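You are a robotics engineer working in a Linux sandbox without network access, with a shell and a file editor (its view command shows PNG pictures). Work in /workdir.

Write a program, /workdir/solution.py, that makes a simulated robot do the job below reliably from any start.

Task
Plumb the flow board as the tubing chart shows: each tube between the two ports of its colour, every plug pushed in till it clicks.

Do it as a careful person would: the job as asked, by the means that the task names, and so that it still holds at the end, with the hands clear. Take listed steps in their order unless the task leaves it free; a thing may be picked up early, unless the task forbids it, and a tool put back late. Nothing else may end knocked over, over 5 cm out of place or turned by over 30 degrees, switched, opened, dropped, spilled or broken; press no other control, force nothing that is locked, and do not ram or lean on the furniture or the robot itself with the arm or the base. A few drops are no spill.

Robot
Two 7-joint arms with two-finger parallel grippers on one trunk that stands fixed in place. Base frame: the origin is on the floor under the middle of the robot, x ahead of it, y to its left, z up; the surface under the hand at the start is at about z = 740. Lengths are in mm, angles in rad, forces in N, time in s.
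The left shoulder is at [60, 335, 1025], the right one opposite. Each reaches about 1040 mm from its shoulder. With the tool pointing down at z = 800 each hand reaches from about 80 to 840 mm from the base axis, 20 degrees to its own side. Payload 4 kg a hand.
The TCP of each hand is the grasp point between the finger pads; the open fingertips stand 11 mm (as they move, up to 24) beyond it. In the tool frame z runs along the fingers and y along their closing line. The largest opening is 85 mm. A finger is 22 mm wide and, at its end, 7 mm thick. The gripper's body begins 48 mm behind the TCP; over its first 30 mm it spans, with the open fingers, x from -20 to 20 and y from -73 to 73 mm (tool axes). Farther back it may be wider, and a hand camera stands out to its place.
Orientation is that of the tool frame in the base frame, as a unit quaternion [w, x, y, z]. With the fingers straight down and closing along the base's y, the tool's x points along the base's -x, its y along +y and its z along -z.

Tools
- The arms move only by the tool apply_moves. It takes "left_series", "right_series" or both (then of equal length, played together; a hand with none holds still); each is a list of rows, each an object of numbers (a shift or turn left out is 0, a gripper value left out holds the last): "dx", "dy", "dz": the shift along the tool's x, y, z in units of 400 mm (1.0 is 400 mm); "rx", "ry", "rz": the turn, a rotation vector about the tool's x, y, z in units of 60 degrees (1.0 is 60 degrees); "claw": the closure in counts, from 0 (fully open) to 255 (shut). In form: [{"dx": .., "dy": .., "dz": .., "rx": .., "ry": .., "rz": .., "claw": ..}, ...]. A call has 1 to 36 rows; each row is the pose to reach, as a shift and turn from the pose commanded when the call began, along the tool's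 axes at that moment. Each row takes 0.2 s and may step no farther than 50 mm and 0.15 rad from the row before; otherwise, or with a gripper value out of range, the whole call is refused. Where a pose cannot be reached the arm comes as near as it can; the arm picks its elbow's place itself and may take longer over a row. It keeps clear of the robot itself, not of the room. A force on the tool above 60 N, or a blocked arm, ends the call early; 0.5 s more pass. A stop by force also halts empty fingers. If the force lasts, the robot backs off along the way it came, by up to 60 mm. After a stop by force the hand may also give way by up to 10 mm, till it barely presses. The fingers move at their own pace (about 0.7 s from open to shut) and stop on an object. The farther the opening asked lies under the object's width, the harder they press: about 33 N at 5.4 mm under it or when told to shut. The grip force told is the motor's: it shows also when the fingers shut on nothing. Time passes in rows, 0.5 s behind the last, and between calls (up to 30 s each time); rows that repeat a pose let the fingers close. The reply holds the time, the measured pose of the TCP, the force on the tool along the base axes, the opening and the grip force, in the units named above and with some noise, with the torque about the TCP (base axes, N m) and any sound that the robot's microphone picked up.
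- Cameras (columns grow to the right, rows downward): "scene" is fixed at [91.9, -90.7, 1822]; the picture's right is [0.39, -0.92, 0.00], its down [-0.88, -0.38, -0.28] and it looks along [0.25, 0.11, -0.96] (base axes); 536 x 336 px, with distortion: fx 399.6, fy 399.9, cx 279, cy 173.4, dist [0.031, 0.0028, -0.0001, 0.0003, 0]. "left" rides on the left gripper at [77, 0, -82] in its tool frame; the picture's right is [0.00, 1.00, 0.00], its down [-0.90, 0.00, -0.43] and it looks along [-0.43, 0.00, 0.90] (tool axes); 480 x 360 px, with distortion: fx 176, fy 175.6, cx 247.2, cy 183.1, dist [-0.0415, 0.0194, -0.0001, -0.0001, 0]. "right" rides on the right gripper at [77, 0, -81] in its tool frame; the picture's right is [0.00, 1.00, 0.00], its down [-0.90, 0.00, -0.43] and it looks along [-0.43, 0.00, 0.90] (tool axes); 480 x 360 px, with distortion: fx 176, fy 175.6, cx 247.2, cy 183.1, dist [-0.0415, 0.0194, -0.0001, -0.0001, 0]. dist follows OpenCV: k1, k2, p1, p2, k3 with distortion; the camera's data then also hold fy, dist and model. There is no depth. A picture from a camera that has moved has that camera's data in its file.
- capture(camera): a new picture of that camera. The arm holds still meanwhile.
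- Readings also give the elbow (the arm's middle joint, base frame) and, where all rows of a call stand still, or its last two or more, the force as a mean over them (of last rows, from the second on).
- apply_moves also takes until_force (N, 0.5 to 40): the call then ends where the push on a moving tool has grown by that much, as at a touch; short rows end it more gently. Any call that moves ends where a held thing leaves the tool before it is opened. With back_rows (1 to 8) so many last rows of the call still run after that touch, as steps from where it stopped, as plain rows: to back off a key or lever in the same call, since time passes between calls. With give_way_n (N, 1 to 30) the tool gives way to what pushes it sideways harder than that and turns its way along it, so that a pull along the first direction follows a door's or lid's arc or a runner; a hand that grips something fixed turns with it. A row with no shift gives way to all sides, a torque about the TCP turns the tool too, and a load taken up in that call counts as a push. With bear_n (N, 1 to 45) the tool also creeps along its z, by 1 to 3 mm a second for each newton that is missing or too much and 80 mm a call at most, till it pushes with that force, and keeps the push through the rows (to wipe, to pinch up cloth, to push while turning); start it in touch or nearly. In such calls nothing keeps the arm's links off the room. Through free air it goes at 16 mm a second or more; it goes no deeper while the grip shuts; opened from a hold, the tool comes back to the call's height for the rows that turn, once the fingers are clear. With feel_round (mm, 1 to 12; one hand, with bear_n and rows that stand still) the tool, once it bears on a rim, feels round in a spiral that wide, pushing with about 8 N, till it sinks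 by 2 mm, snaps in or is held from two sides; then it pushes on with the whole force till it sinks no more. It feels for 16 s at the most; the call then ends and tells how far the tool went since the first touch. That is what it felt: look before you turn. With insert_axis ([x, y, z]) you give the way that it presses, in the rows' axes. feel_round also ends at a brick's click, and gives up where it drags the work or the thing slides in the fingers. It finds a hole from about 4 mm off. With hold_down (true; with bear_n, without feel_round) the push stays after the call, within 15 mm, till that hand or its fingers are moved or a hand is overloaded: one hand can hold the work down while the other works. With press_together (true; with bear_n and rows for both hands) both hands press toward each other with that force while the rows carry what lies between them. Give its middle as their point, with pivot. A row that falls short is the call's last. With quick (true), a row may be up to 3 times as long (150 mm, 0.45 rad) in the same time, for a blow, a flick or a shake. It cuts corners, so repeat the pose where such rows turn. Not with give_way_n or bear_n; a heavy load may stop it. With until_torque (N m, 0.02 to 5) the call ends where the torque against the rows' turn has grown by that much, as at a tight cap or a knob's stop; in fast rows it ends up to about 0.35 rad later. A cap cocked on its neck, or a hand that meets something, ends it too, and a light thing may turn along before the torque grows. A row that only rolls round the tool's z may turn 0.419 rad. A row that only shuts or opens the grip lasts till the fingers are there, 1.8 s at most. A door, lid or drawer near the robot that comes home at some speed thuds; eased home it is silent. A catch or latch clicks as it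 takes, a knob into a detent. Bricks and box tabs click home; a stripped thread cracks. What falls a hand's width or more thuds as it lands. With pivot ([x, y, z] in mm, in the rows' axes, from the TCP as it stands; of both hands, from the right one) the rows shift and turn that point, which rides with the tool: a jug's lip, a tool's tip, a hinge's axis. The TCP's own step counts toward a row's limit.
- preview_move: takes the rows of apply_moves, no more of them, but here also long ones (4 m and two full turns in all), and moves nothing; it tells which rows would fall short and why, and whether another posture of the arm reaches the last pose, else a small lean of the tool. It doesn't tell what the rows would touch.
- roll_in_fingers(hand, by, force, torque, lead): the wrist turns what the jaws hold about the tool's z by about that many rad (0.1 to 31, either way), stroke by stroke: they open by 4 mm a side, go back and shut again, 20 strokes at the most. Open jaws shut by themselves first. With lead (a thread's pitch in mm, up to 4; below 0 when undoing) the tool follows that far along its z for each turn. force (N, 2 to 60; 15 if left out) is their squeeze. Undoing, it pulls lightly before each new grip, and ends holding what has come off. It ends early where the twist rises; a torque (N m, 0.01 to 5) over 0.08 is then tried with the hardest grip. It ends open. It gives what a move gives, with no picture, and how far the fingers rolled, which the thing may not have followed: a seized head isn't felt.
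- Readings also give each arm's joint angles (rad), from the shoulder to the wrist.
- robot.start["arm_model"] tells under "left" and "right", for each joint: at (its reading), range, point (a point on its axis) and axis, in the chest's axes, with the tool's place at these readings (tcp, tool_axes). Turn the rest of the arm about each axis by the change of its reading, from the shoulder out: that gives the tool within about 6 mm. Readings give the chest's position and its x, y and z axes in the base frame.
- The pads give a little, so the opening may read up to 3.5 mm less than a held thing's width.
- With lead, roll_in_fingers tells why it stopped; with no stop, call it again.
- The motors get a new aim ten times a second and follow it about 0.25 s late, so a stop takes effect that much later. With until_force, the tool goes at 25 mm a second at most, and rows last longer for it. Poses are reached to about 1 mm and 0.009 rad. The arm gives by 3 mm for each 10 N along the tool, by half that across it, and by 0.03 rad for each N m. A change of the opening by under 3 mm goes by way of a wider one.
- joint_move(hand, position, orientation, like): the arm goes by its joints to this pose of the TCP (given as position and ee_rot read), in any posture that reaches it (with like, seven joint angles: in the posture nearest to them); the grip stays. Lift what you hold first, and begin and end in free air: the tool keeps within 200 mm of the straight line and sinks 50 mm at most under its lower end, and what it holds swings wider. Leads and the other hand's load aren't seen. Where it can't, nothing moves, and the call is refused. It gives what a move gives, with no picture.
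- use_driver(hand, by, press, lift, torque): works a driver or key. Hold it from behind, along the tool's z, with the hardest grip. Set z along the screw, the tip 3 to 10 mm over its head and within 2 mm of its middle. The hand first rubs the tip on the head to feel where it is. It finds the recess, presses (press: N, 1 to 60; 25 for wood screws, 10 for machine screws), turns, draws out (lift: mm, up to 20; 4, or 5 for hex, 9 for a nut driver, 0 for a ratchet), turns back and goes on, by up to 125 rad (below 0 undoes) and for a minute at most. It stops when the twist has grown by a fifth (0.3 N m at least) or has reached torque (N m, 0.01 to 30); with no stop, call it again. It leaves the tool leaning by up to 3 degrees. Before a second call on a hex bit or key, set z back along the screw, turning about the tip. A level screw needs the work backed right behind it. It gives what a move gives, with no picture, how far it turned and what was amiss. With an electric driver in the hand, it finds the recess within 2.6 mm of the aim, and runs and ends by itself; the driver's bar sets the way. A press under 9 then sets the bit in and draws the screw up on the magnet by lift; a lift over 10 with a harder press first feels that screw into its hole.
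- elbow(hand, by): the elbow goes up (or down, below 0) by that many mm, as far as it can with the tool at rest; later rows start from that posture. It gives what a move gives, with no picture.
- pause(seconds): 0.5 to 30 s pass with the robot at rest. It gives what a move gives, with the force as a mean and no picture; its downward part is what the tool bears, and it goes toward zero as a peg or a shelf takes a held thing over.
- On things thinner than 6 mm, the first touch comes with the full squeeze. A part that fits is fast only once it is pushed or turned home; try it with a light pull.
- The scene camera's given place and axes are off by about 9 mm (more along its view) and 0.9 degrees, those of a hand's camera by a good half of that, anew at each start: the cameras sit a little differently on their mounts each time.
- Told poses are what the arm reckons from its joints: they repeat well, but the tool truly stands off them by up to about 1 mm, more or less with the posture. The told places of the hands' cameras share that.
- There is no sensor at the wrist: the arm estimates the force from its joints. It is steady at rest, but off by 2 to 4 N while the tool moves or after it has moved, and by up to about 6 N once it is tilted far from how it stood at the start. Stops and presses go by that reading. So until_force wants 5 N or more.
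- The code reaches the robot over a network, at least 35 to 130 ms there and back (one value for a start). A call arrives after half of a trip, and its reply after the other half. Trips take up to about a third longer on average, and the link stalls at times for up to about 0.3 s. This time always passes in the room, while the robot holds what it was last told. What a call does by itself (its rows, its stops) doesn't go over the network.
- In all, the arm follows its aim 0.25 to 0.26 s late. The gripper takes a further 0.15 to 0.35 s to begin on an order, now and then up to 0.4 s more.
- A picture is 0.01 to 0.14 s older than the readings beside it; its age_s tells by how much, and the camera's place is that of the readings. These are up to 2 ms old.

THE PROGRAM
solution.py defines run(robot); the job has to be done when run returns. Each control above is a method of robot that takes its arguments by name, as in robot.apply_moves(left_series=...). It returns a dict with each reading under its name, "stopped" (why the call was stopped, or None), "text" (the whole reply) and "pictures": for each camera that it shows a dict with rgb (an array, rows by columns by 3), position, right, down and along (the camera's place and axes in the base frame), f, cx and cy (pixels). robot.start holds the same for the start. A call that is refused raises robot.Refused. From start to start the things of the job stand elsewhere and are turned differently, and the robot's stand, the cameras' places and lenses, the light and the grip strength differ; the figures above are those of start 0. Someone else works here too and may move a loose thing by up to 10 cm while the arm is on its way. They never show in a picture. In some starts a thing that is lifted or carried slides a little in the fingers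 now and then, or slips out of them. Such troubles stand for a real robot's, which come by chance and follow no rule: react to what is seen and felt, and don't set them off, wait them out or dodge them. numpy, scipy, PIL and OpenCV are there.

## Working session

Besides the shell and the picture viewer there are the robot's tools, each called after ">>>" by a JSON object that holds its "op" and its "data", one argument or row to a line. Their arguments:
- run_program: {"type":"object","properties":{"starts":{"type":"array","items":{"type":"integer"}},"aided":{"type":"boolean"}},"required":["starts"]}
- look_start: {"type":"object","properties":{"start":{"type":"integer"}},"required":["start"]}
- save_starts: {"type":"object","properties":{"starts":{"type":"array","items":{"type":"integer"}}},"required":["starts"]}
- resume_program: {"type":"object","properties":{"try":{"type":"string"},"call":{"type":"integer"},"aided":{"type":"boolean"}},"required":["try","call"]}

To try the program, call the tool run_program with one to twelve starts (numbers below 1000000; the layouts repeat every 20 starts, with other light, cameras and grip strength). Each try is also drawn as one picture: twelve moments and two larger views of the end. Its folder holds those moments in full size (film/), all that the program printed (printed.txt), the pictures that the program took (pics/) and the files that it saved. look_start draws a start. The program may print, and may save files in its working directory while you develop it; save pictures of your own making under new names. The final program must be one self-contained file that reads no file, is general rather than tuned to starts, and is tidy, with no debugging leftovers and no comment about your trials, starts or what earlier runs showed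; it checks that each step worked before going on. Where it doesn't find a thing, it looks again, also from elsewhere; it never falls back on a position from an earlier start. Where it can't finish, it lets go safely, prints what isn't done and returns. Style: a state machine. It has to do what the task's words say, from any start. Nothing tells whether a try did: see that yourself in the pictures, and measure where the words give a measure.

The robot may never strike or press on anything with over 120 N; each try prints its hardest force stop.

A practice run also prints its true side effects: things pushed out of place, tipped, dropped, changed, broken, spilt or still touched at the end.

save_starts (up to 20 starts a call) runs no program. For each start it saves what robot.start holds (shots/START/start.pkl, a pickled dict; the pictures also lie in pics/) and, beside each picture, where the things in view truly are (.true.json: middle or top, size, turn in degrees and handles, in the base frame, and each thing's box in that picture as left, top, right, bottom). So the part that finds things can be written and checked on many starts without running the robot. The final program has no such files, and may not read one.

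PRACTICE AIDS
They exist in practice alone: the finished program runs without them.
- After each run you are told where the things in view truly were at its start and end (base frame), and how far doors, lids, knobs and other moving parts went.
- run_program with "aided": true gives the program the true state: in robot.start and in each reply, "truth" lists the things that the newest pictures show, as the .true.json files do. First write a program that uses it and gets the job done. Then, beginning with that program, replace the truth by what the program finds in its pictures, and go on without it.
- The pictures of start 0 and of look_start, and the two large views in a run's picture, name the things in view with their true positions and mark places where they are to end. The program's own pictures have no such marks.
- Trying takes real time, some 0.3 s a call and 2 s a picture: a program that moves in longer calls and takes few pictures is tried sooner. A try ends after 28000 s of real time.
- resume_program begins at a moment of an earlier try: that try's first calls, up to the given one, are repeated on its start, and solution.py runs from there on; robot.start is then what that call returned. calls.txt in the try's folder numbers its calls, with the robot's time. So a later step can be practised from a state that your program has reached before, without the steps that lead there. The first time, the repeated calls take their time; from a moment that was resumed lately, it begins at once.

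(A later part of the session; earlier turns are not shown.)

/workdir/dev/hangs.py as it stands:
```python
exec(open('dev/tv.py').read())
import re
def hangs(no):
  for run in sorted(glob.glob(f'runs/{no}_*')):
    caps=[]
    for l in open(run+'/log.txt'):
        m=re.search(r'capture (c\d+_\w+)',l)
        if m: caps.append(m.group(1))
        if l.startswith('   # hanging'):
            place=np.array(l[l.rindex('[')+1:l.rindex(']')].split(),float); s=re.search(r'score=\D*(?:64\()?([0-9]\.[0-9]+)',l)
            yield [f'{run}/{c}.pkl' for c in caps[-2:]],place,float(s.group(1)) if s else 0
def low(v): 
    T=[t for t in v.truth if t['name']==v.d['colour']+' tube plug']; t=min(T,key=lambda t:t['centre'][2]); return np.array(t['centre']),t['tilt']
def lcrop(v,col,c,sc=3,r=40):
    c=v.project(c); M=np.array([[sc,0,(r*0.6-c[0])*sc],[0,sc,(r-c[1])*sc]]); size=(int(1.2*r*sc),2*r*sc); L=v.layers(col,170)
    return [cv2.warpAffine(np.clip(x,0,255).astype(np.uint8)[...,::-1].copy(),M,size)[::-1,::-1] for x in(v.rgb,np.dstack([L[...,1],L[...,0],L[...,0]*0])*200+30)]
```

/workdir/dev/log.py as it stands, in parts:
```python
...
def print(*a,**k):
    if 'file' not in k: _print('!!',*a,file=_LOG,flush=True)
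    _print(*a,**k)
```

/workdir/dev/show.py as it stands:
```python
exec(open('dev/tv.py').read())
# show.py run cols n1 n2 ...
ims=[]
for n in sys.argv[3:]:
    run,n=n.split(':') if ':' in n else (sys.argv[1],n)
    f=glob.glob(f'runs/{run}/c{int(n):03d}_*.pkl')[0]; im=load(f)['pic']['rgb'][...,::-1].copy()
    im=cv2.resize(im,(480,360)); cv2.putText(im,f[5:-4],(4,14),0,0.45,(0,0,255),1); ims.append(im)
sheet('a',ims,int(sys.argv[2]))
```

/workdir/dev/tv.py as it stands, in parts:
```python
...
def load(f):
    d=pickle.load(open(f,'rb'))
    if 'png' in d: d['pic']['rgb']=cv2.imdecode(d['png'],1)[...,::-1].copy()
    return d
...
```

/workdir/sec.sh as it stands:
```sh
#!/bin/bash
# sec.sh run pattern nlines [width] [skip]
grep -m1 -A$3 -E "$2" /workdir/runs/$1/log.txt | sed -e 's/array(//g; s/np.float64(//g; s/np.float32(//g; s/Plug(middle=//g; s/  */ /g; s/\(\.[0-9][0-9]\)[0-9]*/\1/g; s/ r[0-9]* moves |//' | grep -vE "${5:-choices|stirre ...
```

>>> {"op": "run_program", "data": {
  "starts": [13,14,23,26,35,20,33,34,21,22,24,27],
  "aided": true
}}

```text
start 13: the program ran to its end; ended at 532 s after 312 calls; force stops 0; side effects: none; picture: runs/024_start13/film.png
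truly, at the start (base frame, mm): red tube middle [456.0, -226.0, 743.0]; red tube plug middle [360.0, -213.0, 747.0], turned 100.0 degrees; red tube plug middle [373.0, -277.0, 747.0], turned 100.0 degrees; yellow tube middle [531.0, -251.0, 743.0]; yellow tube plug middle [516.0, -94.0, 747.0], turned 2.0 degrees; yellow tube plug middle [545.0, -408.0, 747.0], turned -178.0 degrees; blue tube middle [387.0, -399.0, 743.0]; blue tube plug middle [294.0, -369.0, 747.0], turned 90.0 degrees; blue tube plug middle [296.0, -435.0, 747.0], turned 90.0 degrees; green tube middle [388.0, 348.0, 742.0]; green tube plug middle [302.0, 390.0, 747.0], turned 80.0 degrees; green tube plug middle [292.0, 324.0, 747.0], turned 80.0 degrees; black tube middle [517.0, 313.0, 743.0]; black tube plug middle [420.0, 302.0, 747.0], turned 114.0 degrees; black tube plug middle [449.0, 243.0, 747.0], turned 114.0 degrees; tubing chart middle [690.0, -28.0, 873.0], turned -90.0 degrees
truly, at the end (base frame, mm): red tube middle [388.0, 119.0, 880.0]; red tube plug middle [418.0, 132.0, 795.0], turned 91.0 degrees; red tube plug middle [352.0, 73.0, 796.0], turned -71.0 degrees; yellow tube middle [372.0, 89.0, 815.0]; yellow tube plug middle [396.0, 24.0, 795.0], turned -68.0 degrees; yellow tube plug middle [398.0, 70.0, 795.0], turned 78.0 degrees; blue tube middle [422.0, 39.0, 809.0]; blue tube plug middle [350.0, 26.0, 795.0], turned 96.0 degrees; blue tube plug middle [440.0, -29.0, 796.0], turned -71.0 degrees; green tube middle [361.0, -164.0, 839.0]; green tube plug middle [434.0, -154.0, 795.0], turned -47.0 degrees; green tube plug middle [362.0, -90.0, 795.0], turned 70.0 degrees; black tube middle [288.0, -118.0, 834.0]; black tube plug middle [360.0, -135.0, 795.0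], turned -53.0 degrees; black tube plug middle [311.0, -43.0, 795.0], turned 70.0 degrees; flow board middle [381.0, -6.0, 762.0], turned -93.0 degrees
All tubes are plumbed as the chart shows.

start 14: the program ran to its end; ended at 901 s after 535 calls; force stops 0; side effects: flow red tube a is still touched; flow red tube b is still touched; picture: runs/024_start14/film.png
truly, at the start (base frame, mm): red tube middle [329.0, -314.0, 742.0]; red tube plug middle [243.0, -271.0, 747.0], turned 83.0 degrees; red tube plug middle [235.0, -336.0, 747.0], turned 83.0 degrees; yellow tube middle [498.0, -268.0, 743.0]; yellow tube plug middle [491.0, -110.0, 747.0], turned -3.0 degrees; yellow tube plug middle [504.0, -426.0, 747.0], turned -89.0 degrees; blue tube middle [491.0, -329.0, 744.0]; blue tube plug middle [397.0, -304.0, 747.0], turned -92.0 degrees; blue tube plug middle [402.0, -370.0, 747.0], turned -72.0 degrees; green tube middle [425.0, 362.0, 743.0]; green tube plug middle [328.0, 365.0, 747.0], turned 106.0 degrees; green tube plug middle [348.0, 302.0, 747.0], turned 106.0 degrees; black tube middle [400.0, 224.0, 743.0]; black tube plug middle [306.0, 249.0, 747.0], turned 93.0 degrees; black tube plug middle [311.0, 183.0, 747.0], turned 93.0 degrees; tubing chart middle [646.0, -66.0, 873.0], turned -92.0 degrees
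truly, at the end (base frame, mm): red tube middle [371.0, 99.0, 877.0]; red tube plug middle [331.0, 177.0, 879.0], turned 94.0 degrees; red tube plug middle [329.0, 19.0, 821.0], turned -68.0 degrees; yellow tube middle [368.0, -89.0, 820.0]; yellow tube plug middle [369.0, -20.0, 795.0], turned -52.0 degrees; yellow tube plug middle [360.0, -65.0, 795.0], turned 31.0 degrees; blue tube middle [386.0, -57.0, 809.0]; blue tube plug middle [315.0, -56.0, 795.0], turned 75.0 degrees; blue tube plug middle [397.0, -124.0, 795.0], turned -81.0 degrees; green tube middle [341.0, -262.0, 782.0]; green tube plug middle [311.0, -174.0, 796.0], turned 61.0 degrees; green tube plug middle [443.0, -298.0, 747.0], turned 93.0 degrees; black tube middle [274.0, -188.0, 878.0]; black tube plug middle [267.0, -119.0, 795.0], turned 63.0 degrees; black tube plug middle [302.0, -218.0, 795.0], turned -104.0 degrees; flow board middle [342.0, -93.0, 762.0], turned -101.0 degrees
plug_in (red): the plug didn't click in the port 'injector 1'
plug_in (red): the plug didn't click in the port 'injector 1'
plug_in (red): the plug didn't click in the port 'injector 1'
plug_in (red): the plug didn't click in the port 'injector 1'
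plug_in (red): the plug didn't click in the port 'injector 1'
plug_in (red): the plug didn't click in the port 'injector 1'
plug_in (red): the plug didn't click in the port 'injector 1'
plug_in (red): the plug didn't click in the port 'injector 1'
plug_in (red): the plug didn't click in the port 'injector 1'

start 23: the program ran to its end; ended at 543 s after 331 calls; force stops 0; side effects: none; picture: runs/024_start23/film.png
truly, at the start (base frame, mm): red tube middle [410.0, -332.0, 743.0]; red tube plug middle [312.0, -330.0, 747.0], turned 107.0 degrees; red tube plug middle [333.0, -392.0, 747.0], turned 106.0 degrees; yellow tube middle [472.0, -331.0, 743.0]; yellow tube plug middle [486.0, -173.0, 747.0], turned -8.0 degrees; yellow tube plug middle [456.0, -488.0, 747.0], turned -4.0 degrees; blue tube middle [452.0, -465.0, 746.0]; blue tube plug middle [400.0, -421.0, 747.0], turned 89.0 degrees; blue tube plug middle [401.0, -487.0, 747.0], turned 88.0 degrees; green tube middle [447.0, 288.0, 743.0]; green tube plug middle [364.0, 339.0, 747.0], turned 76.0 degrees; green tube plug middle [350.0, 275.0, 747.0], turned 76.0 degrees; black tube middle [443.0, 189.0, 743.0]; black tube plug middle [346.0, 198.0, 747.0], turned 102.0 degrees; black tube plug middle [362.0, 134.0, 747.0], turned 103.0 degrees; flow board middle [334.0, -108.0, 762.0], turned -95.0 degrees
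truly, at the end (base frame, mm): red tube middle [339.0, 24.0, 878.0]; red tube plug middle [376.0, 30.0, 795.0], turned 97.0 degrees; red tube plug middle [308.0, -28.0, 795.0], turned -70.0 degrees; yellow tube middle [312.0, -20.0, 819.0]; yellow tube plug middle [354.0, -32.0, 795.0], turned 58.0 degrees; yellow tube plug middle [350.0, -78.0, 796.0], turned -48.0 degrees; blue tube middle [377.0, -80.0, 821.0]; blue tube plug middle [304.0, -75.0, 795.0], turned 30.0 degrees; blue tube plug middle [393.0, -133.0, 795.0], turned -70.0 degrees; green tube middle [341.0, -254.0, 874.0]; green tube plug middle [313.0, -192.0, 796.0], turned 72.0 degrees; green tube plug middle [383.0, -257.0, 795.0], turned -91.0 degrees; black tube middle [283.0, -209.0, 878.0]; black tube plug middle [264.0, -142.0, 795.0], turned 71.0 degrees; black tube plug middle [309.0, -236.0, 795.0], turned -88.0 degrees; flow board middle [335.0, -108.0, 762.0], turned -95.0 degrees
All tubes are plumbed as the chart shows.

start 26: the program ran to its end; ended at 527 s after 313 calls; force stops 0; side effects: none; picture: runs/024_start26/film.png
truly, at the start (base frame, mm): red tube middle [406.0, -253.0, 743.0]; red tube plug middle [313.0, -221.0, 747.0], turned 89.0 degrees; red tube plug middle [314.0, -287.0, 747.0], turned 88.0 degrees; yellow tube middle [580.0, -179.0, 743.0]; yellow tube plug middle [548.0, -24.0, 747.0], turned 8.0 degrees; yellow tube plug middle [611.0, -334.0, 747.0], turned -172.0 degrees; blue tube middle [466.0, -331.0, 743.0]; blue tube plug middle [407.0, -253.0, 747.0], turned 144.0 degrees; blue tube plug middle [371.0, -309.0, 747.0], turned 54.0 degrees; green tube middle [385.0, 357.0, 743.0]; green tube plug middle [289.0, 375.0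, 747.0], turned 97.0 degrees; green tube plug middle [299.0, 310.0, 747.0], turned 97.0 degrees; black tube middle [502.0, 276.0, 743.0]; black tube plug middle [404.0, 273.0, 747.0], turned 110.0 degrees; black tube plug middle [428.0, 212.0, 747.0], turned 110.0 degrees; flow board middle [371.0, -7.0, 762.0], turned -93.0 degrees
truly, at the end (base frame, mm): red tube middle [375.0, 122.0, 879.0]; red tube plug middle [410.0, 130.0, 795.0], turned 96.0 degrees; red tube plug middle [343.0, 72.0, 795.0], turned -71.0 degrees; yellow tube middle [344.0, 73.0, 823.0]; yellow tube plug middle [389.0, 69.0, 795.0], turned 83.0 degrees; yellow tube plug middle [386.0, 23.0, 796.0], turned -70.0 degrees; blue tube middle [350.0, -42.0, 832.0]; blue tube plug middle [430.0, -31.0, 796.0], turned -71.0 degrees; blue tube plug middle [340.0, 25.0, 795.0], turned 50.0 degrees; green tube middle [358.0, -160.0, 861.0]; green tube plug middle [422.0, -156.0, 795.0], turned -44.0 degrees; green tube plug middle [351.0, -91.0, 795.0], turned 70.0 degrees; black tube middle [305.0, -120.0, 869.0]; black tube plug middle [301.0, -43.0, 795.0], turned 71.0 degrees; black tube plug middle [348.0, -136.0, 795.0], turned -83.0 degrees; tubing chart middle [710.0, 78.0, 873.0], turned -101.0 degrees
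All tubes are plumbed as the chart shows.

start 35: the program ran to its end; ended at 555 s after 322 calls; force stops 0; side effects: none; picture: runs/024_start35/film.png
truly, at the start (base frame, mm): red tube middle [397.0, -241.0, 743.0]; red tube plug middle [317.0, -185.0, 747.0], turned 73.0 degrees; red tube plug middle [300.0, -248.0, 747.0], turned 73.0 degrees; yellow tube middle [477.0, -224.0, 743.0]; yellow tube plug middle [469.0, -67.0, 747.0], turned 0.0 degrees; yellow tube plug middle [486.0, -382.0, 747.0], turned 180.0 degrees; blue tube middle [339.0, -398.0, 743.0]; blue tube plug middle [271.0, -328.0, 747.0], turned 62.0 degrees; blue tube plug middle [242.0, -387.0, 747.0], turned 62.0 degrees; green tube middle [421.0, 352.0, 743.0]; green tube plug middle [361.0, 429.0, 747.0], turned 56.0 degrees; green tube plug middle [326.0, 373.0, 747.0], turned 56.0 degrees; black tube middle [342.0, 295.0, 743.0]; black tube plug middle [253.0, 335.0, 747.0], turned 83.0 degrees; black tube plug middle [247.0, 270.0, 747.0], turned 83.0 degrees; flow board middle [321.0, 52.0, 762.0], turned -93.0 degrees
truly, at the end (base frame, mm): red tube middle [325.0, 181.0, 879.0]; red tube plug middle [359.0, 190.0, 795.0], turned 95.0 degrees; red tube plug middle [292.0, 131.0, 796.0], turned -70.0 degrees; yellow tube middle [309.0, 145.0, 820.0]; yellow tube plug middle [338.0, 128.0, 795.0], turned 65.0 degrees; yellow tube plug middle [336.0, 82.0, 796.0], turned -69.0 degrees; blue tube middle [299.0, 19.0, 837.0]; blue tube plug middle [380.0, 28.0, 795.0], turned -69.0 degrees; blue tube plug middle [290.0, 84.0, 795.0], turned 44.0 degrees; green tube middle [332.0, -92.0, 876.0]; green tube plug middle [301.0, -32.0, 796.0], turned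 71.0 degrees; green tube plug middle [373.0, -97.0, 795.0], turned -130.0 degrees; black tube middle [264.0, -54.0, 877.0]; black tube plug middle [251.0, 15.0, 796.0], turned 73.0 degrees; black tube plug middle [299.0, -77.0, 795.0], turned -100.0 degrees; flow board middle [321.0, 52.0, 762.0], turned -93.0 degrees
All tubes are plumbed as the chart shows.

start 20: the program ran to its end; ended at 583 s after 344 calls; force stops 0; side effects: none; picture: runs/024_start20/film.png
truly, at the start (base frame, mm): red tube middle [447.0, -254.0, 743.0]; red tube plug middle [359.0, -200.0, 747.0], turned 69.0 degrees; red tube plug middle [364.0, -244.0, 747.0], turned 137.0 degrees; yellow tube middle [515.0, -214.0, 743.0]; yellow tube plug middle [484.0, -60.0, 747.0], turned 8.0 degrees; yellow tube plug middle [546.0, -369.0, 747.0], turned -172.0 degrees; blue tube middle [442.0, -314.0, 743.0]; blue tube plug middle [345.0, -321.0, 747.0], turned 111.0 degrees; blue tube plug middle [369.0, -378.0, 747.0], turned 109.0 degrees; green tube middle [369.0, 415.0, 743.0]; green tube plug middle [282.0, 458.0, 747.0], turned 82.0 degrees; green tube plug middle [274.0, 392.0, 747.0], turned 82.0 degrees; black tube middle [392.0, 268.0, 743.0]; black tube plug middle [318.0, 332.0, 747.0], turned 67.0 degrees; black tube plug middle [294.0, 271.0, 747.0], turned 67.0 degrees; tubing chart middle [682.0, 28.0, 873.0], turned -102.0 degrees
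truly, at the end (base frame, mm): red tube middle [290.0, 187.0, 820.0]; red tube plug middle [298.0, 118.0, 796.0], turned -69.0 degrees; red tube plug middle [361.0, 181.0, 795.0], turned 49.0 degrees; yellow tube middle [302.0, 124.0, 821.0]; yellow tube plug middle [343.0, 118.0, 796.0], turned 80.0 degrees; yellow tube plug middle [344.0, 72.0, 795.0], turned -69.0 degrees; blue tube middle [368.0, 89.0, 812.0]; blue tube plug middle [297.0, 72.0, 795.0], turned 96.0 degrees; blue tube plug middle [390.0, 21.0, 795.0], turned -71.0 degrees; green tube middle [342.0, -109.0, 871.0]; green tube plug middle [315.0, -44.0, 795.0], turned 72.0 degrees; green tube plug middle [390.0, -105.0, 795.0], turned -97.0 degrees; black tube middle [275.0, -70.0, 873.0]; black tube plug middle [262.0, 1.0, 795.0], turned 72.0 degrees; black tube plug middle [315.0, -89.0, 795.0], turned -104.0 degrees; flow board middle [330.0, 41.0, 762.0], turned -90.0 degrees
plug_in (black): the plug slipped from the right hand
All tubes are plumbed as the chart shows.

start 33: the program ran to its end; ended at 497 s after 309 calls; force stops 0; side effects: none; picture: runs/024_start33/film.png
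truly, at the start (base frame, mm): red tube middle [456.0, -226.0, 743.0]; red tube plug middle [359.0, -213.0, 747.0], turned 100.0 degrees; red tube plug middle [373.0, -277.0, 747.0], turned 100.0 degrees; yellow tube middle [531.0, -251.0, 743.0]; yellow tube plug middle [516.0, -94.0, 747.0], turned 2.0 degrees; yellow tube plug middle [545.0, -409.0, 747.0], turned -178.0 degrees; blue tube middle [387.0, -399.0, 743.0]; blue tube plug middle [294.0, -369.0, 747.0], turned 90.0 degrees; blue tube plug middle [296.0, -435.0, 747.0], turned 90.0 degrees; green tube middle [389.0, 347.0, 742.0]; green tube plug middle [302.0, 389.0, 747.0], turned 80.0 degrees; green tube plug middle [292.0, 324.0, 747.0], turned 80.0 degrees; black tube middle [517.0, 313.0, 743.0]; black tube plug middle [420.0, 302.0, 747.0], turned 114.0 degrees; black tube plug middle [449.0, 243.0, 747.0], turned 114.0 degrees; tubing chart middle [690.0, -28.0, 873.0], turned -90.0 degrees
truly, at the end (base frame, mm): red tube middle [398.0, 106.0, 880.0]; red tube plug middle [419.0, 132.0, 795.0], turned 86.0 degrees; red tube plug middle [352.0, 72.0, 796.0], turned -69.0 degrees; yellow tube middle [372.0, 88.0, 817.0]; yellow tube plug middle [398.0, 70.0, 795.0], turned 74.0 degrees; yellow tube plug middle [396.0, 24.0, 796.0], turned -68.0 degrees; blue tube middle [422.0, 37.0, 809.0]; blue tube plug middle [350.0, 25.0, 796.0], turned 93.0 degrees; blue tube plug middle [440.0, -29.0, 795.0], turned -71.0 degrees; green tube middle [387.0, -154.0, 872.0]; green tube plug middle [362.0, -91.0, 795.0], turned 71.0 degrees; green tube plug middle [434.0, -154.0, 795.0], turned -93.0 degrees; black tube middle [288.0, -118.0, 837.0]; black tube plug middle [360.0, -136.0, 795.0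], turned -55.0 degrees; black tube plug middle [311.0, -43.0, 795.0], turned 69.0 degrees; flow board middle [381.0, -6.0, 762.0], turned -93.0 degrees
All tubes are plumbed as the chart shows.

start 34: the program ran to its end; ended at 576 s after 346 calls; force stops 0; side effects: none; picture: runs/024_start34/film.png
truly, at the start (base frame, mm): red tube middle [329.0, -314.0, 742.0]; red tube plug middle [243.0, -271.0, 747.0], turned 83.0 degrees; red tube plug middle [235.0, -336.0, 747.0], turned 83.0 degrees; yellow tube middle [498.0, -268.0, 743.0]; yellow tube plug middle [491.0, -110.0, 747.0], turned -3.0 degrees; yellow tube plug middle [504.0, -426.0, 747.0], turned -89.0 degrees; blue tube middle [491.0, -329.0, 744.0]; blue tube plug middle [397.0, -304.0, 747.0], turned -92.0 degrees; blue tube plug middle [402.0, -370.0, 747.0], turned -72.0 degrees; green tube middle [425.0, 362.0, 743.0]; green tube plug middle [328.0, 365.0, 747.0], turned 106.0 degrees; green tube plug middle [348.0, 302.0, 747.0], turned 106.0 degrees; black tube middle [400.0, 224.0, 743.0]; black tube plug middle [306.0, 249.0, 747.0], turned 93.0 degrees; black tube plug middle [311.0, 183.0, 747.0], turned 93.0 degrees; tubing chart middle [646.0, -66.0, 873.0], turned -92.0 degrees
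truly, at the end (base frame, mm): red tube middle [398.0, 27.0, 855.0]; red tube plug middle [394.0, 77.0, 795.0], turned 82.0 degrees; red tube plug middle [329.0, 16.0, 795.0], turned -70.0 degrees; yellow tube middle [344.0, -32.0, 800.0]; yellow tube plug middle [375.0, 14.0, 795.0], turned 97.0 degrees; yellow tube plug middle [374.0, -32.0, 795.0], turned -120.0 degrees; blue tube middle [390.0, -16.0, 808.0]; blue tube plug middle [328.0, -31.0, 795.0], turned 80.0 degrees; blue tube plug middle [420.0, -83.0, 795.0], turned -68.0 degrees; green tube middle [377.0, -205.0, 875.0]; green tube plug middle [343.0, -147.0, 795.0], turned 72.0 degrees; green tube plug middle [417.0, -209.0, 795.0], turned -84.0 degrees; black tube middle [307.0, -169.0, 876.0]; black tube plug middle [291.0, -100.0, 795.0], turned 71.0 degrees; black tube plug middle [342.0, -192.0, 795.0], turned -96.0 degrees; flow board middle [360.0, -62.0, 762.0], turned -91.0 degrees
All tubes are plumbed as the chart shows.

start 21: the program ran to its end; ended at 628 s after 382 calls; force stops 0; side effects: none; picture: runs/024_start21/film.png
truly, at the start (base frame, mm): red tube middle [532.0, -277.0, 744.0]; red tube plug middle [441.0, -242.0, 747.0], turned -94.0 degrees; red tube plug middle [439.0, -306.0, 747.0], turned -75.0 degrees; yellow tube middle [577.0, -278.0, 744.0]; yellow tube plug middle [537.0, -125.0, 747.0], turned 15.0 degrees; yellow tube plug middle [610.0, -432.0, 747.0], turned -167.0 degrees; blue tube middle [392.0, -321.0, 742.0]; blue tube plug middle [291.0, -295.0, 747.0], turned 118.0 degrees; blue tube plug middle [328.0, -350.0, 747.0], turned 122.0 degrees; green tube middle [417.0, 403.0, 743.0]; green tube plug middle [324.0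, 433.0, 747.0], turned 90.0 degrees; green tube plug middle [326.0, 367.0, 747.0], turned 90.0 degrees; black tube middle [505.0, 244.0, 743.0]; black tube plug middle [414.0, 280.0, 747.0], turned 86.0 degrees; black tube plug middle [413.0, 214.0, 747.0], turned 86.0 degrees; flow board middle [392.0, -3.0, 762.0], turned -89.0 degrees
truly, at the end (base frame, mm): red tube middle [389.0, 123.0, 880.0]; red tube plug middle [419.0, 137.0, 795.0], turned 91.0 degrees; red tube plug middle [357.0, 73.0, 796.0], turned -70.0 degrees; yellow tube middle [362.0, 77.0, 818.0]; yellow tube plug middle [404.0, 74.0, 796.0], turned 83.0 degrees; yellow tube plug middle [405.0, 27.0, 796.0], turned -68.0 degrees; blue tube middle [419.0, 22.0, 807.0]; blue tube plug middle [358.0, 26.0, 795.0], turned 18.0 degrees; blue tube plug middle [452.0, -22.0, 796.0], turned -70.0 degrees; green tube middle [407.0, -151.0, 871.0]; green tube plug middle [378.0, -89.0, 795.0], turned 70.0 degrees; green tube plug middle [454.0, -147.0, 795.0], turned -93.0 degrees; black tube middle [379.0, -73.0, 799.0]; black tube plug middle [325.0, -45.0, 795.0], turned 0.0 degrees; black tube plug middle [379.0, -134.0, 795.0], turned -89.0 degrees; flow board middle [392.0, -3.0, 762.0], turned -89.0 degrees
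plug_in (black): the right hand didn't arrive: stopped in row 18 (left hand): the held thing left the tool; the commanded pose is now the measured one
pick_up (yellow): the plug slipped from the right hand
All tubes are plumbed as the chart shows.

start 22: the program ran to its end; ended at 564 s after 333 calls; force stops 0; side effects: none; picture: runs/024_start22/film.png
truly, at the start (base frame, mm): red tube middle [559.0, -309.0, 744.0]; red tube plug middle [463.0, -290.0, 747.0], turned 98.0 degrees; red tube plug middle [473.0, -355.0, 747.0], turned 103.0 degrees; yellow tube middle [576.0, -371.0, 743.0]; yellow tube plug middle [573.0, -213.0, 747.0], turned 89.0 degrees; yellow tube plug middle [579.0, -529.0, 747.0], turned 178.0 degrees; blue tube middle [479.0, -414.0, 743.0]; blue tube plug middle [392.0, -371.0, 747.0], turned 81.0 degrees; blue tube plug middle [384.0, -436.0, 747.0], turned 81.0 degrees; green tube middle [555.0, 361.0, 743.0]; green tube plug middle [458.0, 367.0, 747.0], turned 104.0 degrees; green tube plug middle [476.0, 304.0, 747.0], turned 104.0 degrees; black tube middle [524.0, 244.0, 743.0]; black tube plug middle [427.0, 255.0, 747.0], turned 101.0 degrees; black tube plug middle [442.0, 191.0, 747.0], turned 101.0 degrees; flow board middle [439.0, -67.0, 762.0], turned -94.0 degrees
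truly, at the end (base frame, mm): red tube middle [418.0, 74.0, 802.0]; red tube plug middle [478.0, 71.0, 795.0], turned -112.0 degrees; red tube plug middle [411.0, 12.0, 796.0], turned 5.0 degrees; yellow tube middle [431.0, 29.0, 819.0]; yellow tube plug middle [457.0, 10.0, 796.0], turned 76.0 degrees; yellow tube plug middle [454.0, -37.0, 796.0], turned -70.0 degrees; blue tube middle [478.0, -28.0, 804.0]; blue tube plug middle [408.0, -34.0, 796.0], turned 69.0 degrees; blue tube plug middle [498.0, -90.0, 795.0], turned -71.0 degrees; green tube middle [421.0, -219.0, 859.0]; green tube plug middle [490.0, -215.0, 795.0], turned -51.0 degrees; green tube plug middle [419.0, -150.0, 795.0], turned 71.0 degrees; black tube middle [368.0, -181.0, 866.0]; black tube plug middle [369.0, -102.0, 795.0], turned 71.0 degrees; black tube plug middle [416.0, -196.0, 797.0], turned -92.0 degrees; tubing chart middle [726.0, -170.0, 873.0], turned -93.0 degrees
All tubes are plumbed as the chart shows.

start 24: the program ran to its end; ended at 551 s after 342 calls; force stops 0; side effects: none; picture: runs/024_start24/film.png
truly, at the start (base frame, mm): red tube middle [494.0, -227.0, 744.0]; red tube plug middle [396.0, -233.0, 747.0], turned 110.0 degrees; red tube plug middle [423.0, -293.0, 747.0], turned -172.0 degrees; yellow tube middle [542.0, -231.0, 743.0]; yellow tube plug middle [554.0, -74.0, 747.0], turned -4.0 degrees; yellow tube plug middle [525.0, -388.0, 747.0], turned 168.0 degrees; blue tube middle [393.0, -307.0, 743.0]; blue tube plug middle [296.0, -318.0, 747.0], turned 114.0 degrees; blue tube plug middle [325.0, -378.0, 747.0], turned 114.0 degrees; green tube middle [447.0, 356.0, 743.0]; green tube plug middle [365.0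, 408.0, 747.0], turned 76.0 degrees; green tube plug middle [350.0, 344.0, 747.0], turned 76.0 degrees; black tube middle [477.0, 209.0, 743.0]; black tube plug middle [399.0, 269.0, 747.0], turned 70.0 degrees; black tube plug middle [379.0, 206.0, 747.0], turned 75.0 degrees; tubing chart middle [684.0, -6.0, 873.0], turned -88.0 degrees
truly, at the end (base frame, mm): red tube middle [401.0, 96.0, 806.0]; red tube plug middle [403.0, 134.0, 795.0], turned 82.0 degrees; red tube plug middle [347.0, 65.0, 795.0], turned -10.0 degrees; yellow tube middle [364.0, 83.0, 811.0]; yellow tube plug middle [392.0, 69.0, 795.0], turned 72.0 degrees; yellow tube plug middle [397.0, 24.0, 795.0], turned -69.0 degrees; blue tube middle [420.0, 38.0, 806.0]; blue tube plug middle [352.0, 19.0, 795.0], turned 87.0 degrees; blue tube plug middle [450.0, -22.0, 795.0], turned -70.0 degrees; green tube middle [390.0, -165.0, 819.0]; green tube plug middle [462.0, -146.0, 795.0], turned -49.0 degrees; green tube plug middle [381.0, -95.0, 795.0], turned 70.0 degrees; black tube middle [388.0, -77.0, 803.0]; black tube plug middle [324.0, -55.0, 795.0], turned 53.0 degrees; black tube plug middle [386.0, -139.0, 795.0], turned -96.0 degrees; flow board middle [388.0, -8.0, 762.0], turned -84.0 degrees
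All tubes are plumbed as the chart shows.

start 27: the program ran to its end; ended at 494 s after 305 calls; force stops 0; side effects: none; picture: runs/024_start27/film.png
truly, at the start (base frame, mm): red tube middle [559.0, -226.0, 744.0]; red tube plug middle [463.0, -247.0, 747.0], turned 121.0 degrees; red tube plug middle [498.0, -303.0, 747.0], turned 125.0 degrees; yellow tube middle [591.0, -293.0, 743.0]; yellow tube plug middle [575.0, -136.0, 747.0], turned 93.0 degrees; yellow tube plug middle [607.0, -450.0, 747.0], turned -177.0 degrees; blue tube middle [489.0, -343.0, 742.0]; blue tube plug middle [391.0, -315.0, 747.0], turned 98.0 degrees; blue tube plug middle [404.0, -380.0, 747.0], turned 99.0 degrees; green tube middle [534.0, 354.0, 743.0]; green tube plug middle [446.0, 397.0, 747.0], turned 81.0 degrees; green tube plug middle [439.0, 332.0, 747.0], turned 82.0 degrees; black tube middle [438.0, 223.0, 743.0]; black tube plug middle [362.0, 285.0, 747.0], turned 69.0 degrees; black tube plug middle [341.0, 222.0, 747.0], turned 69.0 degrees; flow board middle [429.0, 0.0, 762.0], turned -95.0 degrees
truly, at the end (base frame, mm): red tube middle [402.0, 143.0, 819.0]; red tube plug middle [472.0, 137.0, 795.0], turned -126.0 degrees; red tube plug middle [403.0, 80.0, 795.0], turned 112.0 degrees; yellow tube middle [424.0, 95.0, 813.0]; yellow tube plug middle [449.0, 75.0, 795.0], turned 76.0 degrees; yellow tube plug middle [445.0, 29.0, 795.0], turned -70.0 degrees; blue tube middle [465.0, 35.0, 807.0]; blue tube plug middle [399.0, 33.0, 796.0], turned 71.0 degrees; blue tube plug middle [487.0, -26.0, 795.0], turned -71.0 degrees; green tube middle [431.0, -150.0, 871.0]; green tube plug middle [406.0, -84.0, 795.0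], turned 71.0 degrees; green tube plug middle [476.0, -150.0, 795.0], turned -95.0 degrees; black tube middle [372.0, -103.0, 878.0]; black tube plug middle [358.0, -34.0, 795.0], turned 72.0 degrees; black tube plug middle [402.0, -128.0, 795.0], turned -94.0 degrees; flow board middle [429.0, 0.0, 762.0], turned -95.0 degrees
All tubes are plumbed as the chart shows.
```

```bash
cd /workdir && grep -l "hardest press" runs/024_*/log.txt; grep -nE "^==|^!!|heard" runs/024_start14/log.txt | cut -c1-60,150-330 | head -90
```

```text
1:== FIND_BOARD None after call 0
7:== CALIBRATE None after call 4
39:== READ_CHART None after call 33
44:== CHOOSE_TUBE None after call 36
45:== PICK_UP black after call 36
74:== CATCH black after call 51
95:== PLUG_IN black after call 65
111:75 t128.6 r150 moves | R [345.2, -200.5, 812.1] h-70 r-0
117:== PLUG_IN black after call 78
132:87 t144.3 r167 moves | L [298.1, -83.6, 812.3] h70 r-0 l
138:== CHOOSE_TUBE black after call 90
139:== PICK_UP green after call 90
163:== CATCH green after call 106
184:== PLUG_IN green after call 120
200:130 t216.9 r242 moves | R [420.2, -217.7, 811.9] h-70 r-
206:== PLUG_IN green after call 133
221:142 t232.9 r260 moves | L [350.1, -129.9, 813.0] h69 r1 
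227:== CHOOSE_TUBE green after call 145
228:== PICK_UP blue after call 145
254:== CATCH blue after call 160
275:== PLUG_IN blue after call 174
291:184 t306.2 r350 moves | R [425.8, -100.5, 812.1] h-70 r0
297:== PLUG_IN blue after call 187
312:196 t322.4 r371 moves | L [331.0, -22.4, 813.3] h70 r0 l
318:== CHOOSE_TUBE blue after call 199
319:== PICK_UP yellow after call 199
346:== CATCH yellow after call 213
365:== SWAP yellow after call 226
370:== CATCH yellow after call 230
389:== PLUG_IN yellow after call 243
405:253 t422.6 r511 moves | R [378.0, -42.2, 811.9] h-70 r-0
411:== PLUG_IN yellow after call 256
433:269 t447.4 r553 moves | L [376.6, 19.6, 813.6] h70 r-1 l
439:== CHOOSE_TUBE yellow after call 272
440:== PICK_UP red after call 272
454:281 t473.0 r584 moves | R [264.0, -336.8, 830.3] h-187 r
466:== CATCH red after call 288
484:== PLUG_IN red after call 300
518:!! plug_in (red): the plug didn't click in the port 'inj
519:== RECOVER red after call 319
520:== PLUG_IN red after call 319
553:!! plug_in (red): the plug didn't click in the port 'inj
554:== RECOVER red after call 338
555:== SWAP red after call 338
560:== CATCH red after call 342
578:== PLUG_IN red after call 354
611:!! plug_in (red): the plug didn't click in the port 'inj
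612:== RECOVER red after call 373
613:== PLUG_IN red after call 373
646:!! plug_in (red): the plug didn't click in the port 'inj
647:== RECOVER red after call 392
648:== SWAP red after call 392
653:== CATCH red after call 396
671:== PLUG_IN red after call 408
704:!! plug_in (red): the plug didn't click in the port 'inj
705:== RECOVER red after call 427
706:== PLUG_IN red after call 427
739:!! plug_in (red): the plug didn't click in the port 'inj
740:== RECOVER red after call 446
741:== SWAP red after call 446
746:== CATCH red after call 450
764:== PLUG_IN red after call 462
797:!! plug_in (red): the plug didn't click in the port 'inj
798:== RECOVER red after call 481
799:== PLUG_IN red after call 481
832:!! plug_in (red): the plug didn't click in the port 'inj
833:== RECOVER red after call 500
834:== SWAP red after call 500
839:== CATCH red after call 504
857:== PLUG_IN red after call 516
890:!! plug_in (red): the plug didn't click in the port 'inj
891:== RECOVER red after call 535
```

```bash
cd /workdir && python - <<'E'
import pickle,glob
for f in sorted(glob.glob('runs/024_start14/c*.pkl')):
    d=pickle.load(open(f,'rb'))
    t=d['state'].get('truth')
    if not t: continue
    if isinstance(t,dict): t=sum(t.values(),[]) if all(isinstance(v,list) for v in t.values()) else [t]
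    for x in t:
        if 'board' in str(x.get('name')): print(f[-14:],d['step'],d['colour'],{k:v for k,v in x.items() if k in('middle','turn','turned','turn_deg')}); break
E
```

```text
/c008_left.pkl CALIBRATE None {}
/c010_left.pkl CALIBRATE None {}
/c012_left.pkl CALIBRATE None {}
/c014_left.pkl CALIBRATE None {}
/c016_left.pkl CALIBRATE None {}
/c018_left.pkl CALIBRATE None {}
c021_right.pkl CALIBRATE None {}
c023_right.pkl CALIBRATE None {}
c025_right.pkl CALIBRATE None {}
c027_right.pkl CALIBRATE None {}
c029_right.pkl CALIBRATE None {}
c031_right.pkl CALIBRATE None {}
/c035_left.pkl READ_CHART None {}
/c039_left.pkl PICK_UP black {}
c040_right.pkl PICK_UP black {}
/c042_left.pkl PICK_UP black {}
/c046_left.pkl PICK_UP black {}
c060_right.pkl CATCH black {}
c062_right.pkl CATCH black {}
c065_right.pkl CATCH black {}
c068_right.pkl PLUG_IN black {}
/c080_left.pkl PLUG_IN black {}
/c094_left.pkl PICK_UP green {}
c095_right.pkl PICK_UP green {}
/c097_left.pkl PICK_UP green {}
c115_right.pkl CATCH green {}
c117_right.pkl CATCH green {}
c120_right.pkl CATCH green {}
c123_right.pkl PLUG_IN green {}
/c135_left.pkl PLUG_IN green {}
/c148_left.pkl PICK_UP blue {}
c149_right.pkl PICK_UP blue {}
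c151_right.pkl PICK_UP blue {}
c155_right.pkl PICK_UP blue {}
c160_right.pkl PICK_UP blue {}
/c169_left.pkl CATCH blue {}
/c171_left.pkl CATCH blue {}
/c174_left.pkl CATCH blue {}
c177_right.pkl PLUG_IN blue {}
/c189_left.pkl PLUG_IN blue {}
/c202_left.pkl PICK_UP yellow {}
c203_right.pkl PICK_UP yellow {}
c208_right.pkl PICK_UP yellow {}
/c221_left.pkl CATCH yellow {}
/c223_left.pkl CATCH yellow {}
/c226_left.pkl CATCH yellow {}
c238_right.pkl CATCH yellow {}
c240_right.pkl CATCH yellow {}
c243_right.pkl CATCH yellow {}
c246_right.pkl PLUG_IN yellow {}
/c258_left.pkl PLUG_IN yellow {}
/c265_left.pkl PLUG_IN yellow {}
/c276_left.pkl PICK_UP red {}
c277_right.pkl PICK_UP red {}
c279_right.pkl PICK_UP red {}
c283_right.pkl PICK_UP red {}
c288_right.pkl PICK_UP red {}
/c295_left.pkl CATCH red {}
/c297_left.pkl CATCH red {}
/c300_left.pkl CATCH red {}
c303_right.pkl PLUG_IN red {}
c314_right.pkl PLUG_IN red {}
c322_right.pkl PLUG_IN red {}
c334_right.pkl PLUG_IN red {}
c349_right.pkl CATCH red {}
c351_right.pkl CATCH red {}
c354_right.pkl CATCH red {}
c357_right.pkl PLUG_IN red {}
c369_right.pkl PLUG_IN red {}
c376_right.pkl PLUG_IN red {}
c388_right.pkl PLUG_IN red {}
c403_right.pkl CATCH red {}
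c405_right.pkl CATCH red {}
c408_right.pkl CATCH red {}
c411_right.pkl PLUG_IN red {}
c423_right.pkl PLUG_IN red {}
c430_right.pkl PLUG_IN red {}
c442_right.pkl PLUG_IN red {}
c457_right.pkl CATCH red {}
c459_right.pkl CATCH red {}
c462_right.pkl CATCH red {}
c465_right.pkl PLUG_IN red {}
c477_right.pkl PLUG_IN red {}
c484_right.pkl PLUG_IN red {}
c496_right.pkl PLUG_IN red {}
c511_right.pkl CATCH red {}
c513_right.pkl CATCH red {}
c516_right.pkl CATCH red {}
c519_right.pkl PLUG_IN red {}
c531_right.pkl PLUG_IN red {}
```

```bash
cd /workdir && cat > dev/boardtr.py <<'E'
import pickle,glob,sys
last=None
for f in sorted(glob.glob(f'runs/{sys.argv[1]}/c*.pkl')):
    d=pickle.load(open(f,'rb'))
    t=d['state'].get('truth')
    if not t: continue
    for x in t:
        if 'board' in str(x.get('name')):
            s=str({k:v for k,v in x.items() if k not in('box','name','boxes') and 'box' not in k and 'size' not in k})
            if s!=last: print(f[-14:],d['step'],d['colour'],s[:150])
            last=s; break
E
python dev/boardtr.py 024_start14; ./sec.sh 024_start14 "== PICK_UP red" 48 260
```

```text
/c008_left.pkl CALIBRATE None {'centre': [360.0, -62.0, 762.0], 'yaw': -91.0, 'tilt': 0, 'foot_top_z': [740.0, 785.0]}
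c283_right.pkl PICK_UP red {'centre': [342.0, -93.0, 762.0], 'yaw': -101.0, 'tilt': 0, 'foot_top_z': [740.0, 785.0]}
== PICK_UP red after call 272
273 t454.6 L [412.9, 209.5, 1069.8] h0 r0 l0 F[2, -1, 0] w29.6 g0 q[0.5, 0.2, 0.2, 1.6, -0.0, 1.4, -0.3] | R [432.3, -355.5, 1069.6] h0 r0 l0 F[0, 2, 1] w30.4 g0 q[0.4, 0.2, 0.5, 1.6, -0.1, 1.4, 0.2] 
274 t457.0 r560 joint_move | R [432.8, -356.0, 1070.5] h-0 r-0 l0 F[0, 0, 0] w30.4 g0 q[-0.1, 0.2, -0.1, 1.6, 0.0, 1.4, 0.1] 
275 t458.7 L [411.1, 210.3, 1069.8] h0 r0 l0 F[0, -1, -1] w85.0 g0 q[0.5, 0.1, 0.2, 1.6, -0.0, 1.4, -0.3] | R [432.8, -354.7, 1069.2] h0 r0 l0 F[0, 0, 2] w84.6 g0 q[-0.1, 0.2, -0.1, 1.6, 0.0, 1.4, 0.1] 
276 t458.7 r562 capture c276_left
277 t458.7 r562 capture c277_right
278 t464.9 R [337.9, -243.9, 917.3] h-70 r0 l0 F[0, -1, 0] w60.1 g0 q[0.2, 0.1, -0.1, 2.2, 0.0, 0.8, -1.5] 
279 t464.9 r568 capture c279_right
280 t464.9 r573 preview_move | R [337.9, -243.9, 917.3] h-70 r0 l0 F[0, -1, 0] w60.1 g0 q[0.2, 0.1, -0.1, 2.2, 0.0, 0.8, -1.5] ['every row is in reach']
281 t473.0 R [264.0, -336.8, 830.3] h-187 r-0 l-41 F[0, 0, 1] w60.1 g0 q[0.3, 0.8, 0.5, 2.0, -0.3, 1.2, -2.8] ['heard: pop']
282 t474.0 R [253.1, -337.6, 820.4] h-187 r0 l-48 F[2, 0, 1] w60.1 g0 q[0.3, 0.9, 0.5, 2.0, -0.3, 1.3, -2.8] 
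283 t474.0 r585 capture c283_right
 # fit [ 235.12, -335.26, 746.88]), axis=[-0.99, 0.11, -0. ]), score=0.98)) (1, -48) 0
 # propped [ 234.89, -335.25, 746.75]), axis=[-0.99, 0.11, -0.08]), score=0.98))
284 t476.2 R [252.4, -337.1, 794.6] h-187 r0 l-48 F[1, 1, 2] w22.6 g0 q[0.3, 0.9, 0.5, 2.0, -0.3, 1.2, -2.8] 
285 t478.0 R [252.7, -336.6, 764.4] h-187 r0 l-48 F[1, 1, 3] w22.6 g0 q[0.2, 1.0, 0.5, 1.9, -0.3, 1.2, -2.8] {'until_force': 10} 
286 t479.4 R [252.7, -336.6, 764.5] h-187 r0 l-48 F[1, 1, 3] w13.7 g36 q[0.2, 1.0, 0.5, 1.9, -0.3, 1.2, -2.8] 
 # held [-1.25, -0. , 24.69]), axis=[ 0.66, -0. , 0.75]), score=0.0) True
287 t483.9 R [435.5, -346.2, 1088.7] h-130 r0 l0 F[-2, 0, 0] w13.7 g35 q[0.4, 0.2, 0.5, 1.6, -0.1, 1.4, -2.1] 
288 t483.9 r598 capture c288_right
== CATCH red after call 288
289 t488.5 R [404.5, -98.3, 1261.4] h-90 r-0 l15 F[-1, -2, 1] w13.7 g36 q[0.6, 0.2, 0.3, 1.0, -0.3, 1.9, -2.0] 
290 t492.1 L [450.1, 15.2, 1018.6] h55 r-0 l40 F[2, 2, 1] w85.0 g0 q[0.4, 0.6, 0.3, 1.4, -0.8, 1.5, -1.0] 
291 t492.1 r611 capture c291_left
293 t493.4 r612 capture c293_left
294 t495.7 L [384.6, 27.6, 1017.6] h105 r-0 l40 F[1, 0, 1] w85.0 g0 q[0.7, 0.1, 0.3, 2.1, -1.0, 0.7, -1.5] 
295 t495.7 r615 capture c295_left
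 # hanging [399.69, -51.74, 968.63]), axis=[-0. , -0.17, -0.99]), score=0.73)) [405. -50. 975.]
296 t500.1 L [400.0, -39.4, 984.6] h85 r-1 l49 F[0, 0, 2] w45.2 g0 q[0.5, 0.4, 0.1, 2.0, -1.2, 1.0, -1.0] 
297 t500.1 r621 capture c297_left
 # now [399.69, -51.74, 968.63]), axis=[-0. , -0.17, -0.99]), score=0.73)) [399.64, -51.15, 969.26]), axis=[ 0.02, -0.09, -1. ]), score=0.90)) 0.58 0.85
298 t501.5 L [400.2, -39.3, 985.4] h85 r-1 l50 F[0, 2, 2] w26.5 g0 q[0.5, 0.4, 0.1, 2.0, -1.2, 1.0, -1.0] 
299 t502.7 L [400.2, -39.3, 985.4] h85 r-1 l50 F[0, 2, 2] w14.0 g36 q[0.5, 0.4, 0.1, 2.0, -1.2, 1.0, -1.0] 
 # held [ 4.31, 0. , 20.31]), axis=[0.68, 0. , 0.73]), score=0.0) True
300 t502.7 r624 capture c300_left
== PLUG_IN red after call 300
301 t507.7 L [346.4, 141.5, 1015.8] h73 r-0 l44 F[1, 0, 1] w13.7 g35 q[0.2, 0.2, 0.3, 2.0, -0.8, 1.4, -0.8] | R [349.7, -20.4, 1030.2] h-74 r0 l36 F[0, -1, 1] w13.7 g36 q[0.5, 0.2, 0.2, 1.9, -0.7, 1.1, -1.3] 
302 t511.9 L [332.7, 186.0, 897.2] h70 r-0 l43 F[1, 1, 1] w13.7 g36 q[0.1, 0.5, 0.3, 2.2, -0.8, 1.2, -0.4] | R [334.6, -1.3, 847.8] h-70 r-0 l41 F[-1, 0, 3] w13.7 g36 q[0.4, 0.6, 0.1, 2.1, -1.2, 0.8, -0.6] 
303 t511.9 r638 capture c303_right
```

```bash
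cd /workdir && python dev/show.py 024_start14 2 277 279 283 288; ls runs/024_start14/film | head -20
```

```text
00_0s.png
01_37s.png
02_62s.png
03_110s.png
04_160s.png
05_225s.png
06_283s.png
07_389s.png
08_543s.png
09_709s.png
10_794s.png
11_901s.png
```

View /workdir/v/a.png

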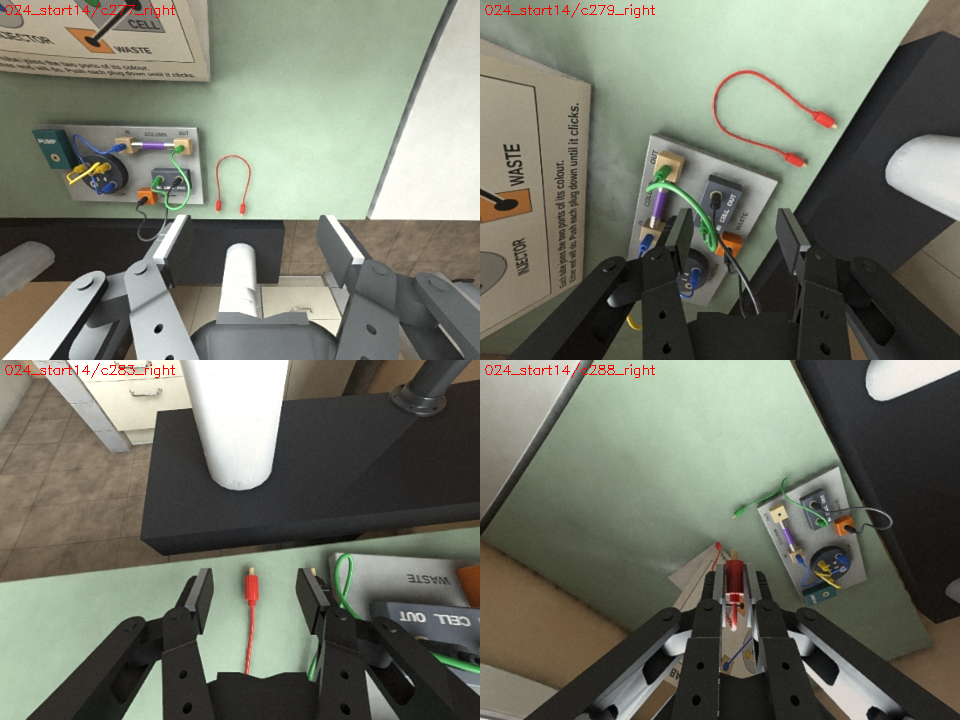

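```bash
cd /workdir && cat dev/tv.py; cat dev/evhang.py | head -40; cat dev/ed.py
```

```text
import pickle,json,sys,time
exec(open('src/a_model.py').read()+open('src/b_vision.py').read())
np.set_printoptions(precision=2,suppress=True,linewidth=170)
def hand(st,h):
    q=st[h+'_ee_rot']; return np.array(st[h+'_position']),Rotation.from_quat(q[1:]+q[:1]).as_matrix(),st[h+'_width']
def truth(s):
    th={}
    for c in ('scene','left','right'):
        for t in json.load(open(f'shots/{s}/pics/000_{c}.true.json'))['things']: th[(t['name'],tuple(t['centre']))]=t
    return list(th.values())
def load(f):
    d=pickle.load(open(f,'rb'))
    if 'png' in d: d['pic']['rgb']=cv2.imdecode(d['png'],1)[...,::-1].copy()
    return d
def pview(f,mount=None):
    d=load(f); h='left' if 'left' in f else 'right'
    v=View(d['pic'],d.get('mount',np.zeros(6)) if mount is None else mount,d.get('gains',np.ones(3)),hand=hand(d['state'],h)); v.d=d; v.hand=hand(d['state'],h)
    v.board=d.get('board') and Frame(*d['board']); v.chart=d.get('chart') and Frame(*d['chart']); v.truth=d['state'].get('truth',[]); v.name=f
    return v
def tplugs(v,col): return [np.array(t['centre']) for t in v.truth if t['name']==col+' tube plug']
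import glob
def say(*a): pass
def crop(v,plugs,sc=7,r=42,flip=True):
    c=v.project(plugs[0].middle); M=np.array([[sc,0,(r*0.6-c[0])*sc],[0,sc,(r-c[1])*sc]])
    im=cv2.warpAffine(np.clip(v.rgb*170/np.percentile(v.rgb,80),0,255).astype(np.uint8)[...,::-1].copy(),M,(int(1.2*r*sc),2*r*sc),flags=cv2.INTER_CUBIC)
    for p,col in zip(plugs,((0,255,0),(255,0,255),(255,255,0))):
        for q in v.project(outline_points(v,p.middle[None],p.axis[None],edge_marks()[0])[0]): cv2.circle(im,tuple(np.rint(M@[*q,1]).astype(int).tolist()),2,col,-1)
    return im[::-1,::-1] if flip else im
def sheet(name,ims,cols):
    ims=ims+[ims[0]*0]*(-len(ims)%cols)
    cv2.imwrite(f'v/{name}.png',np.vstack([np.hstack(ims[k:k+cols]) for k in range(0,len(ims),cols)]))
exec(open('dev/hangs.py').read())
from multiprocessing import Pool
def one(a):
    fs,place,s=a; vs=[pview(f) for f in fs]; col=vs[0].d['colour']
    try: t,tilt=low(vs[1])
    except ValueError: return None
    t0=time.time(); p=find_hanging(vs,col,place) or Plug(place,-UP); return fs[1][5:-4],col,s,p.score,p.distance(t),np.degrees(np.arccos(-p.axis[2]))-tilt,t-place,time.time()-t0
cv2.setNumThreads(1)
R=[r for r in Pool(2).map(one,[h for no in sys.argv[1:] for h in hangs(no)]) if r]
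for c in COLOURS:
    x=np.array([r[2:6] for r in R if r[1]==c]); print(c,len(x),'old',np.percentile(x[:,0],[10,50]),'new',np.percentile(x[:,1],[10,50]),'err',np.median(np.abs(x[:,2:]),axis=0))
print('time',np.mean([r[7] for r in R]))
for r in R:
    if r[3]<0.45 or r[4]>3 or abs(r[5])>5: print(r[0],r[1],'%.2f -> %.2f err %.1f tilt %.0f'%r[2:6],r[6].round())
A,B,C,D=('/workdir/src/%s.py'%n for n in('a_model','b_vision','c_robot','d_job'))
def sub(f,a,b):
    s=open(f).read(); assert s.count(a)==1,(f,a,s.count(a)); open(f,'w').write(s.replace(a,b))
def between(f,a,b,new):
    s=open(f).read(); assert s.count(a)==1,(a,s.count(a)); i=s.index(a); j=s.index(b,i+1) if b else len(s); open(f,'w').write(s[:i]+new+s[j:])
```

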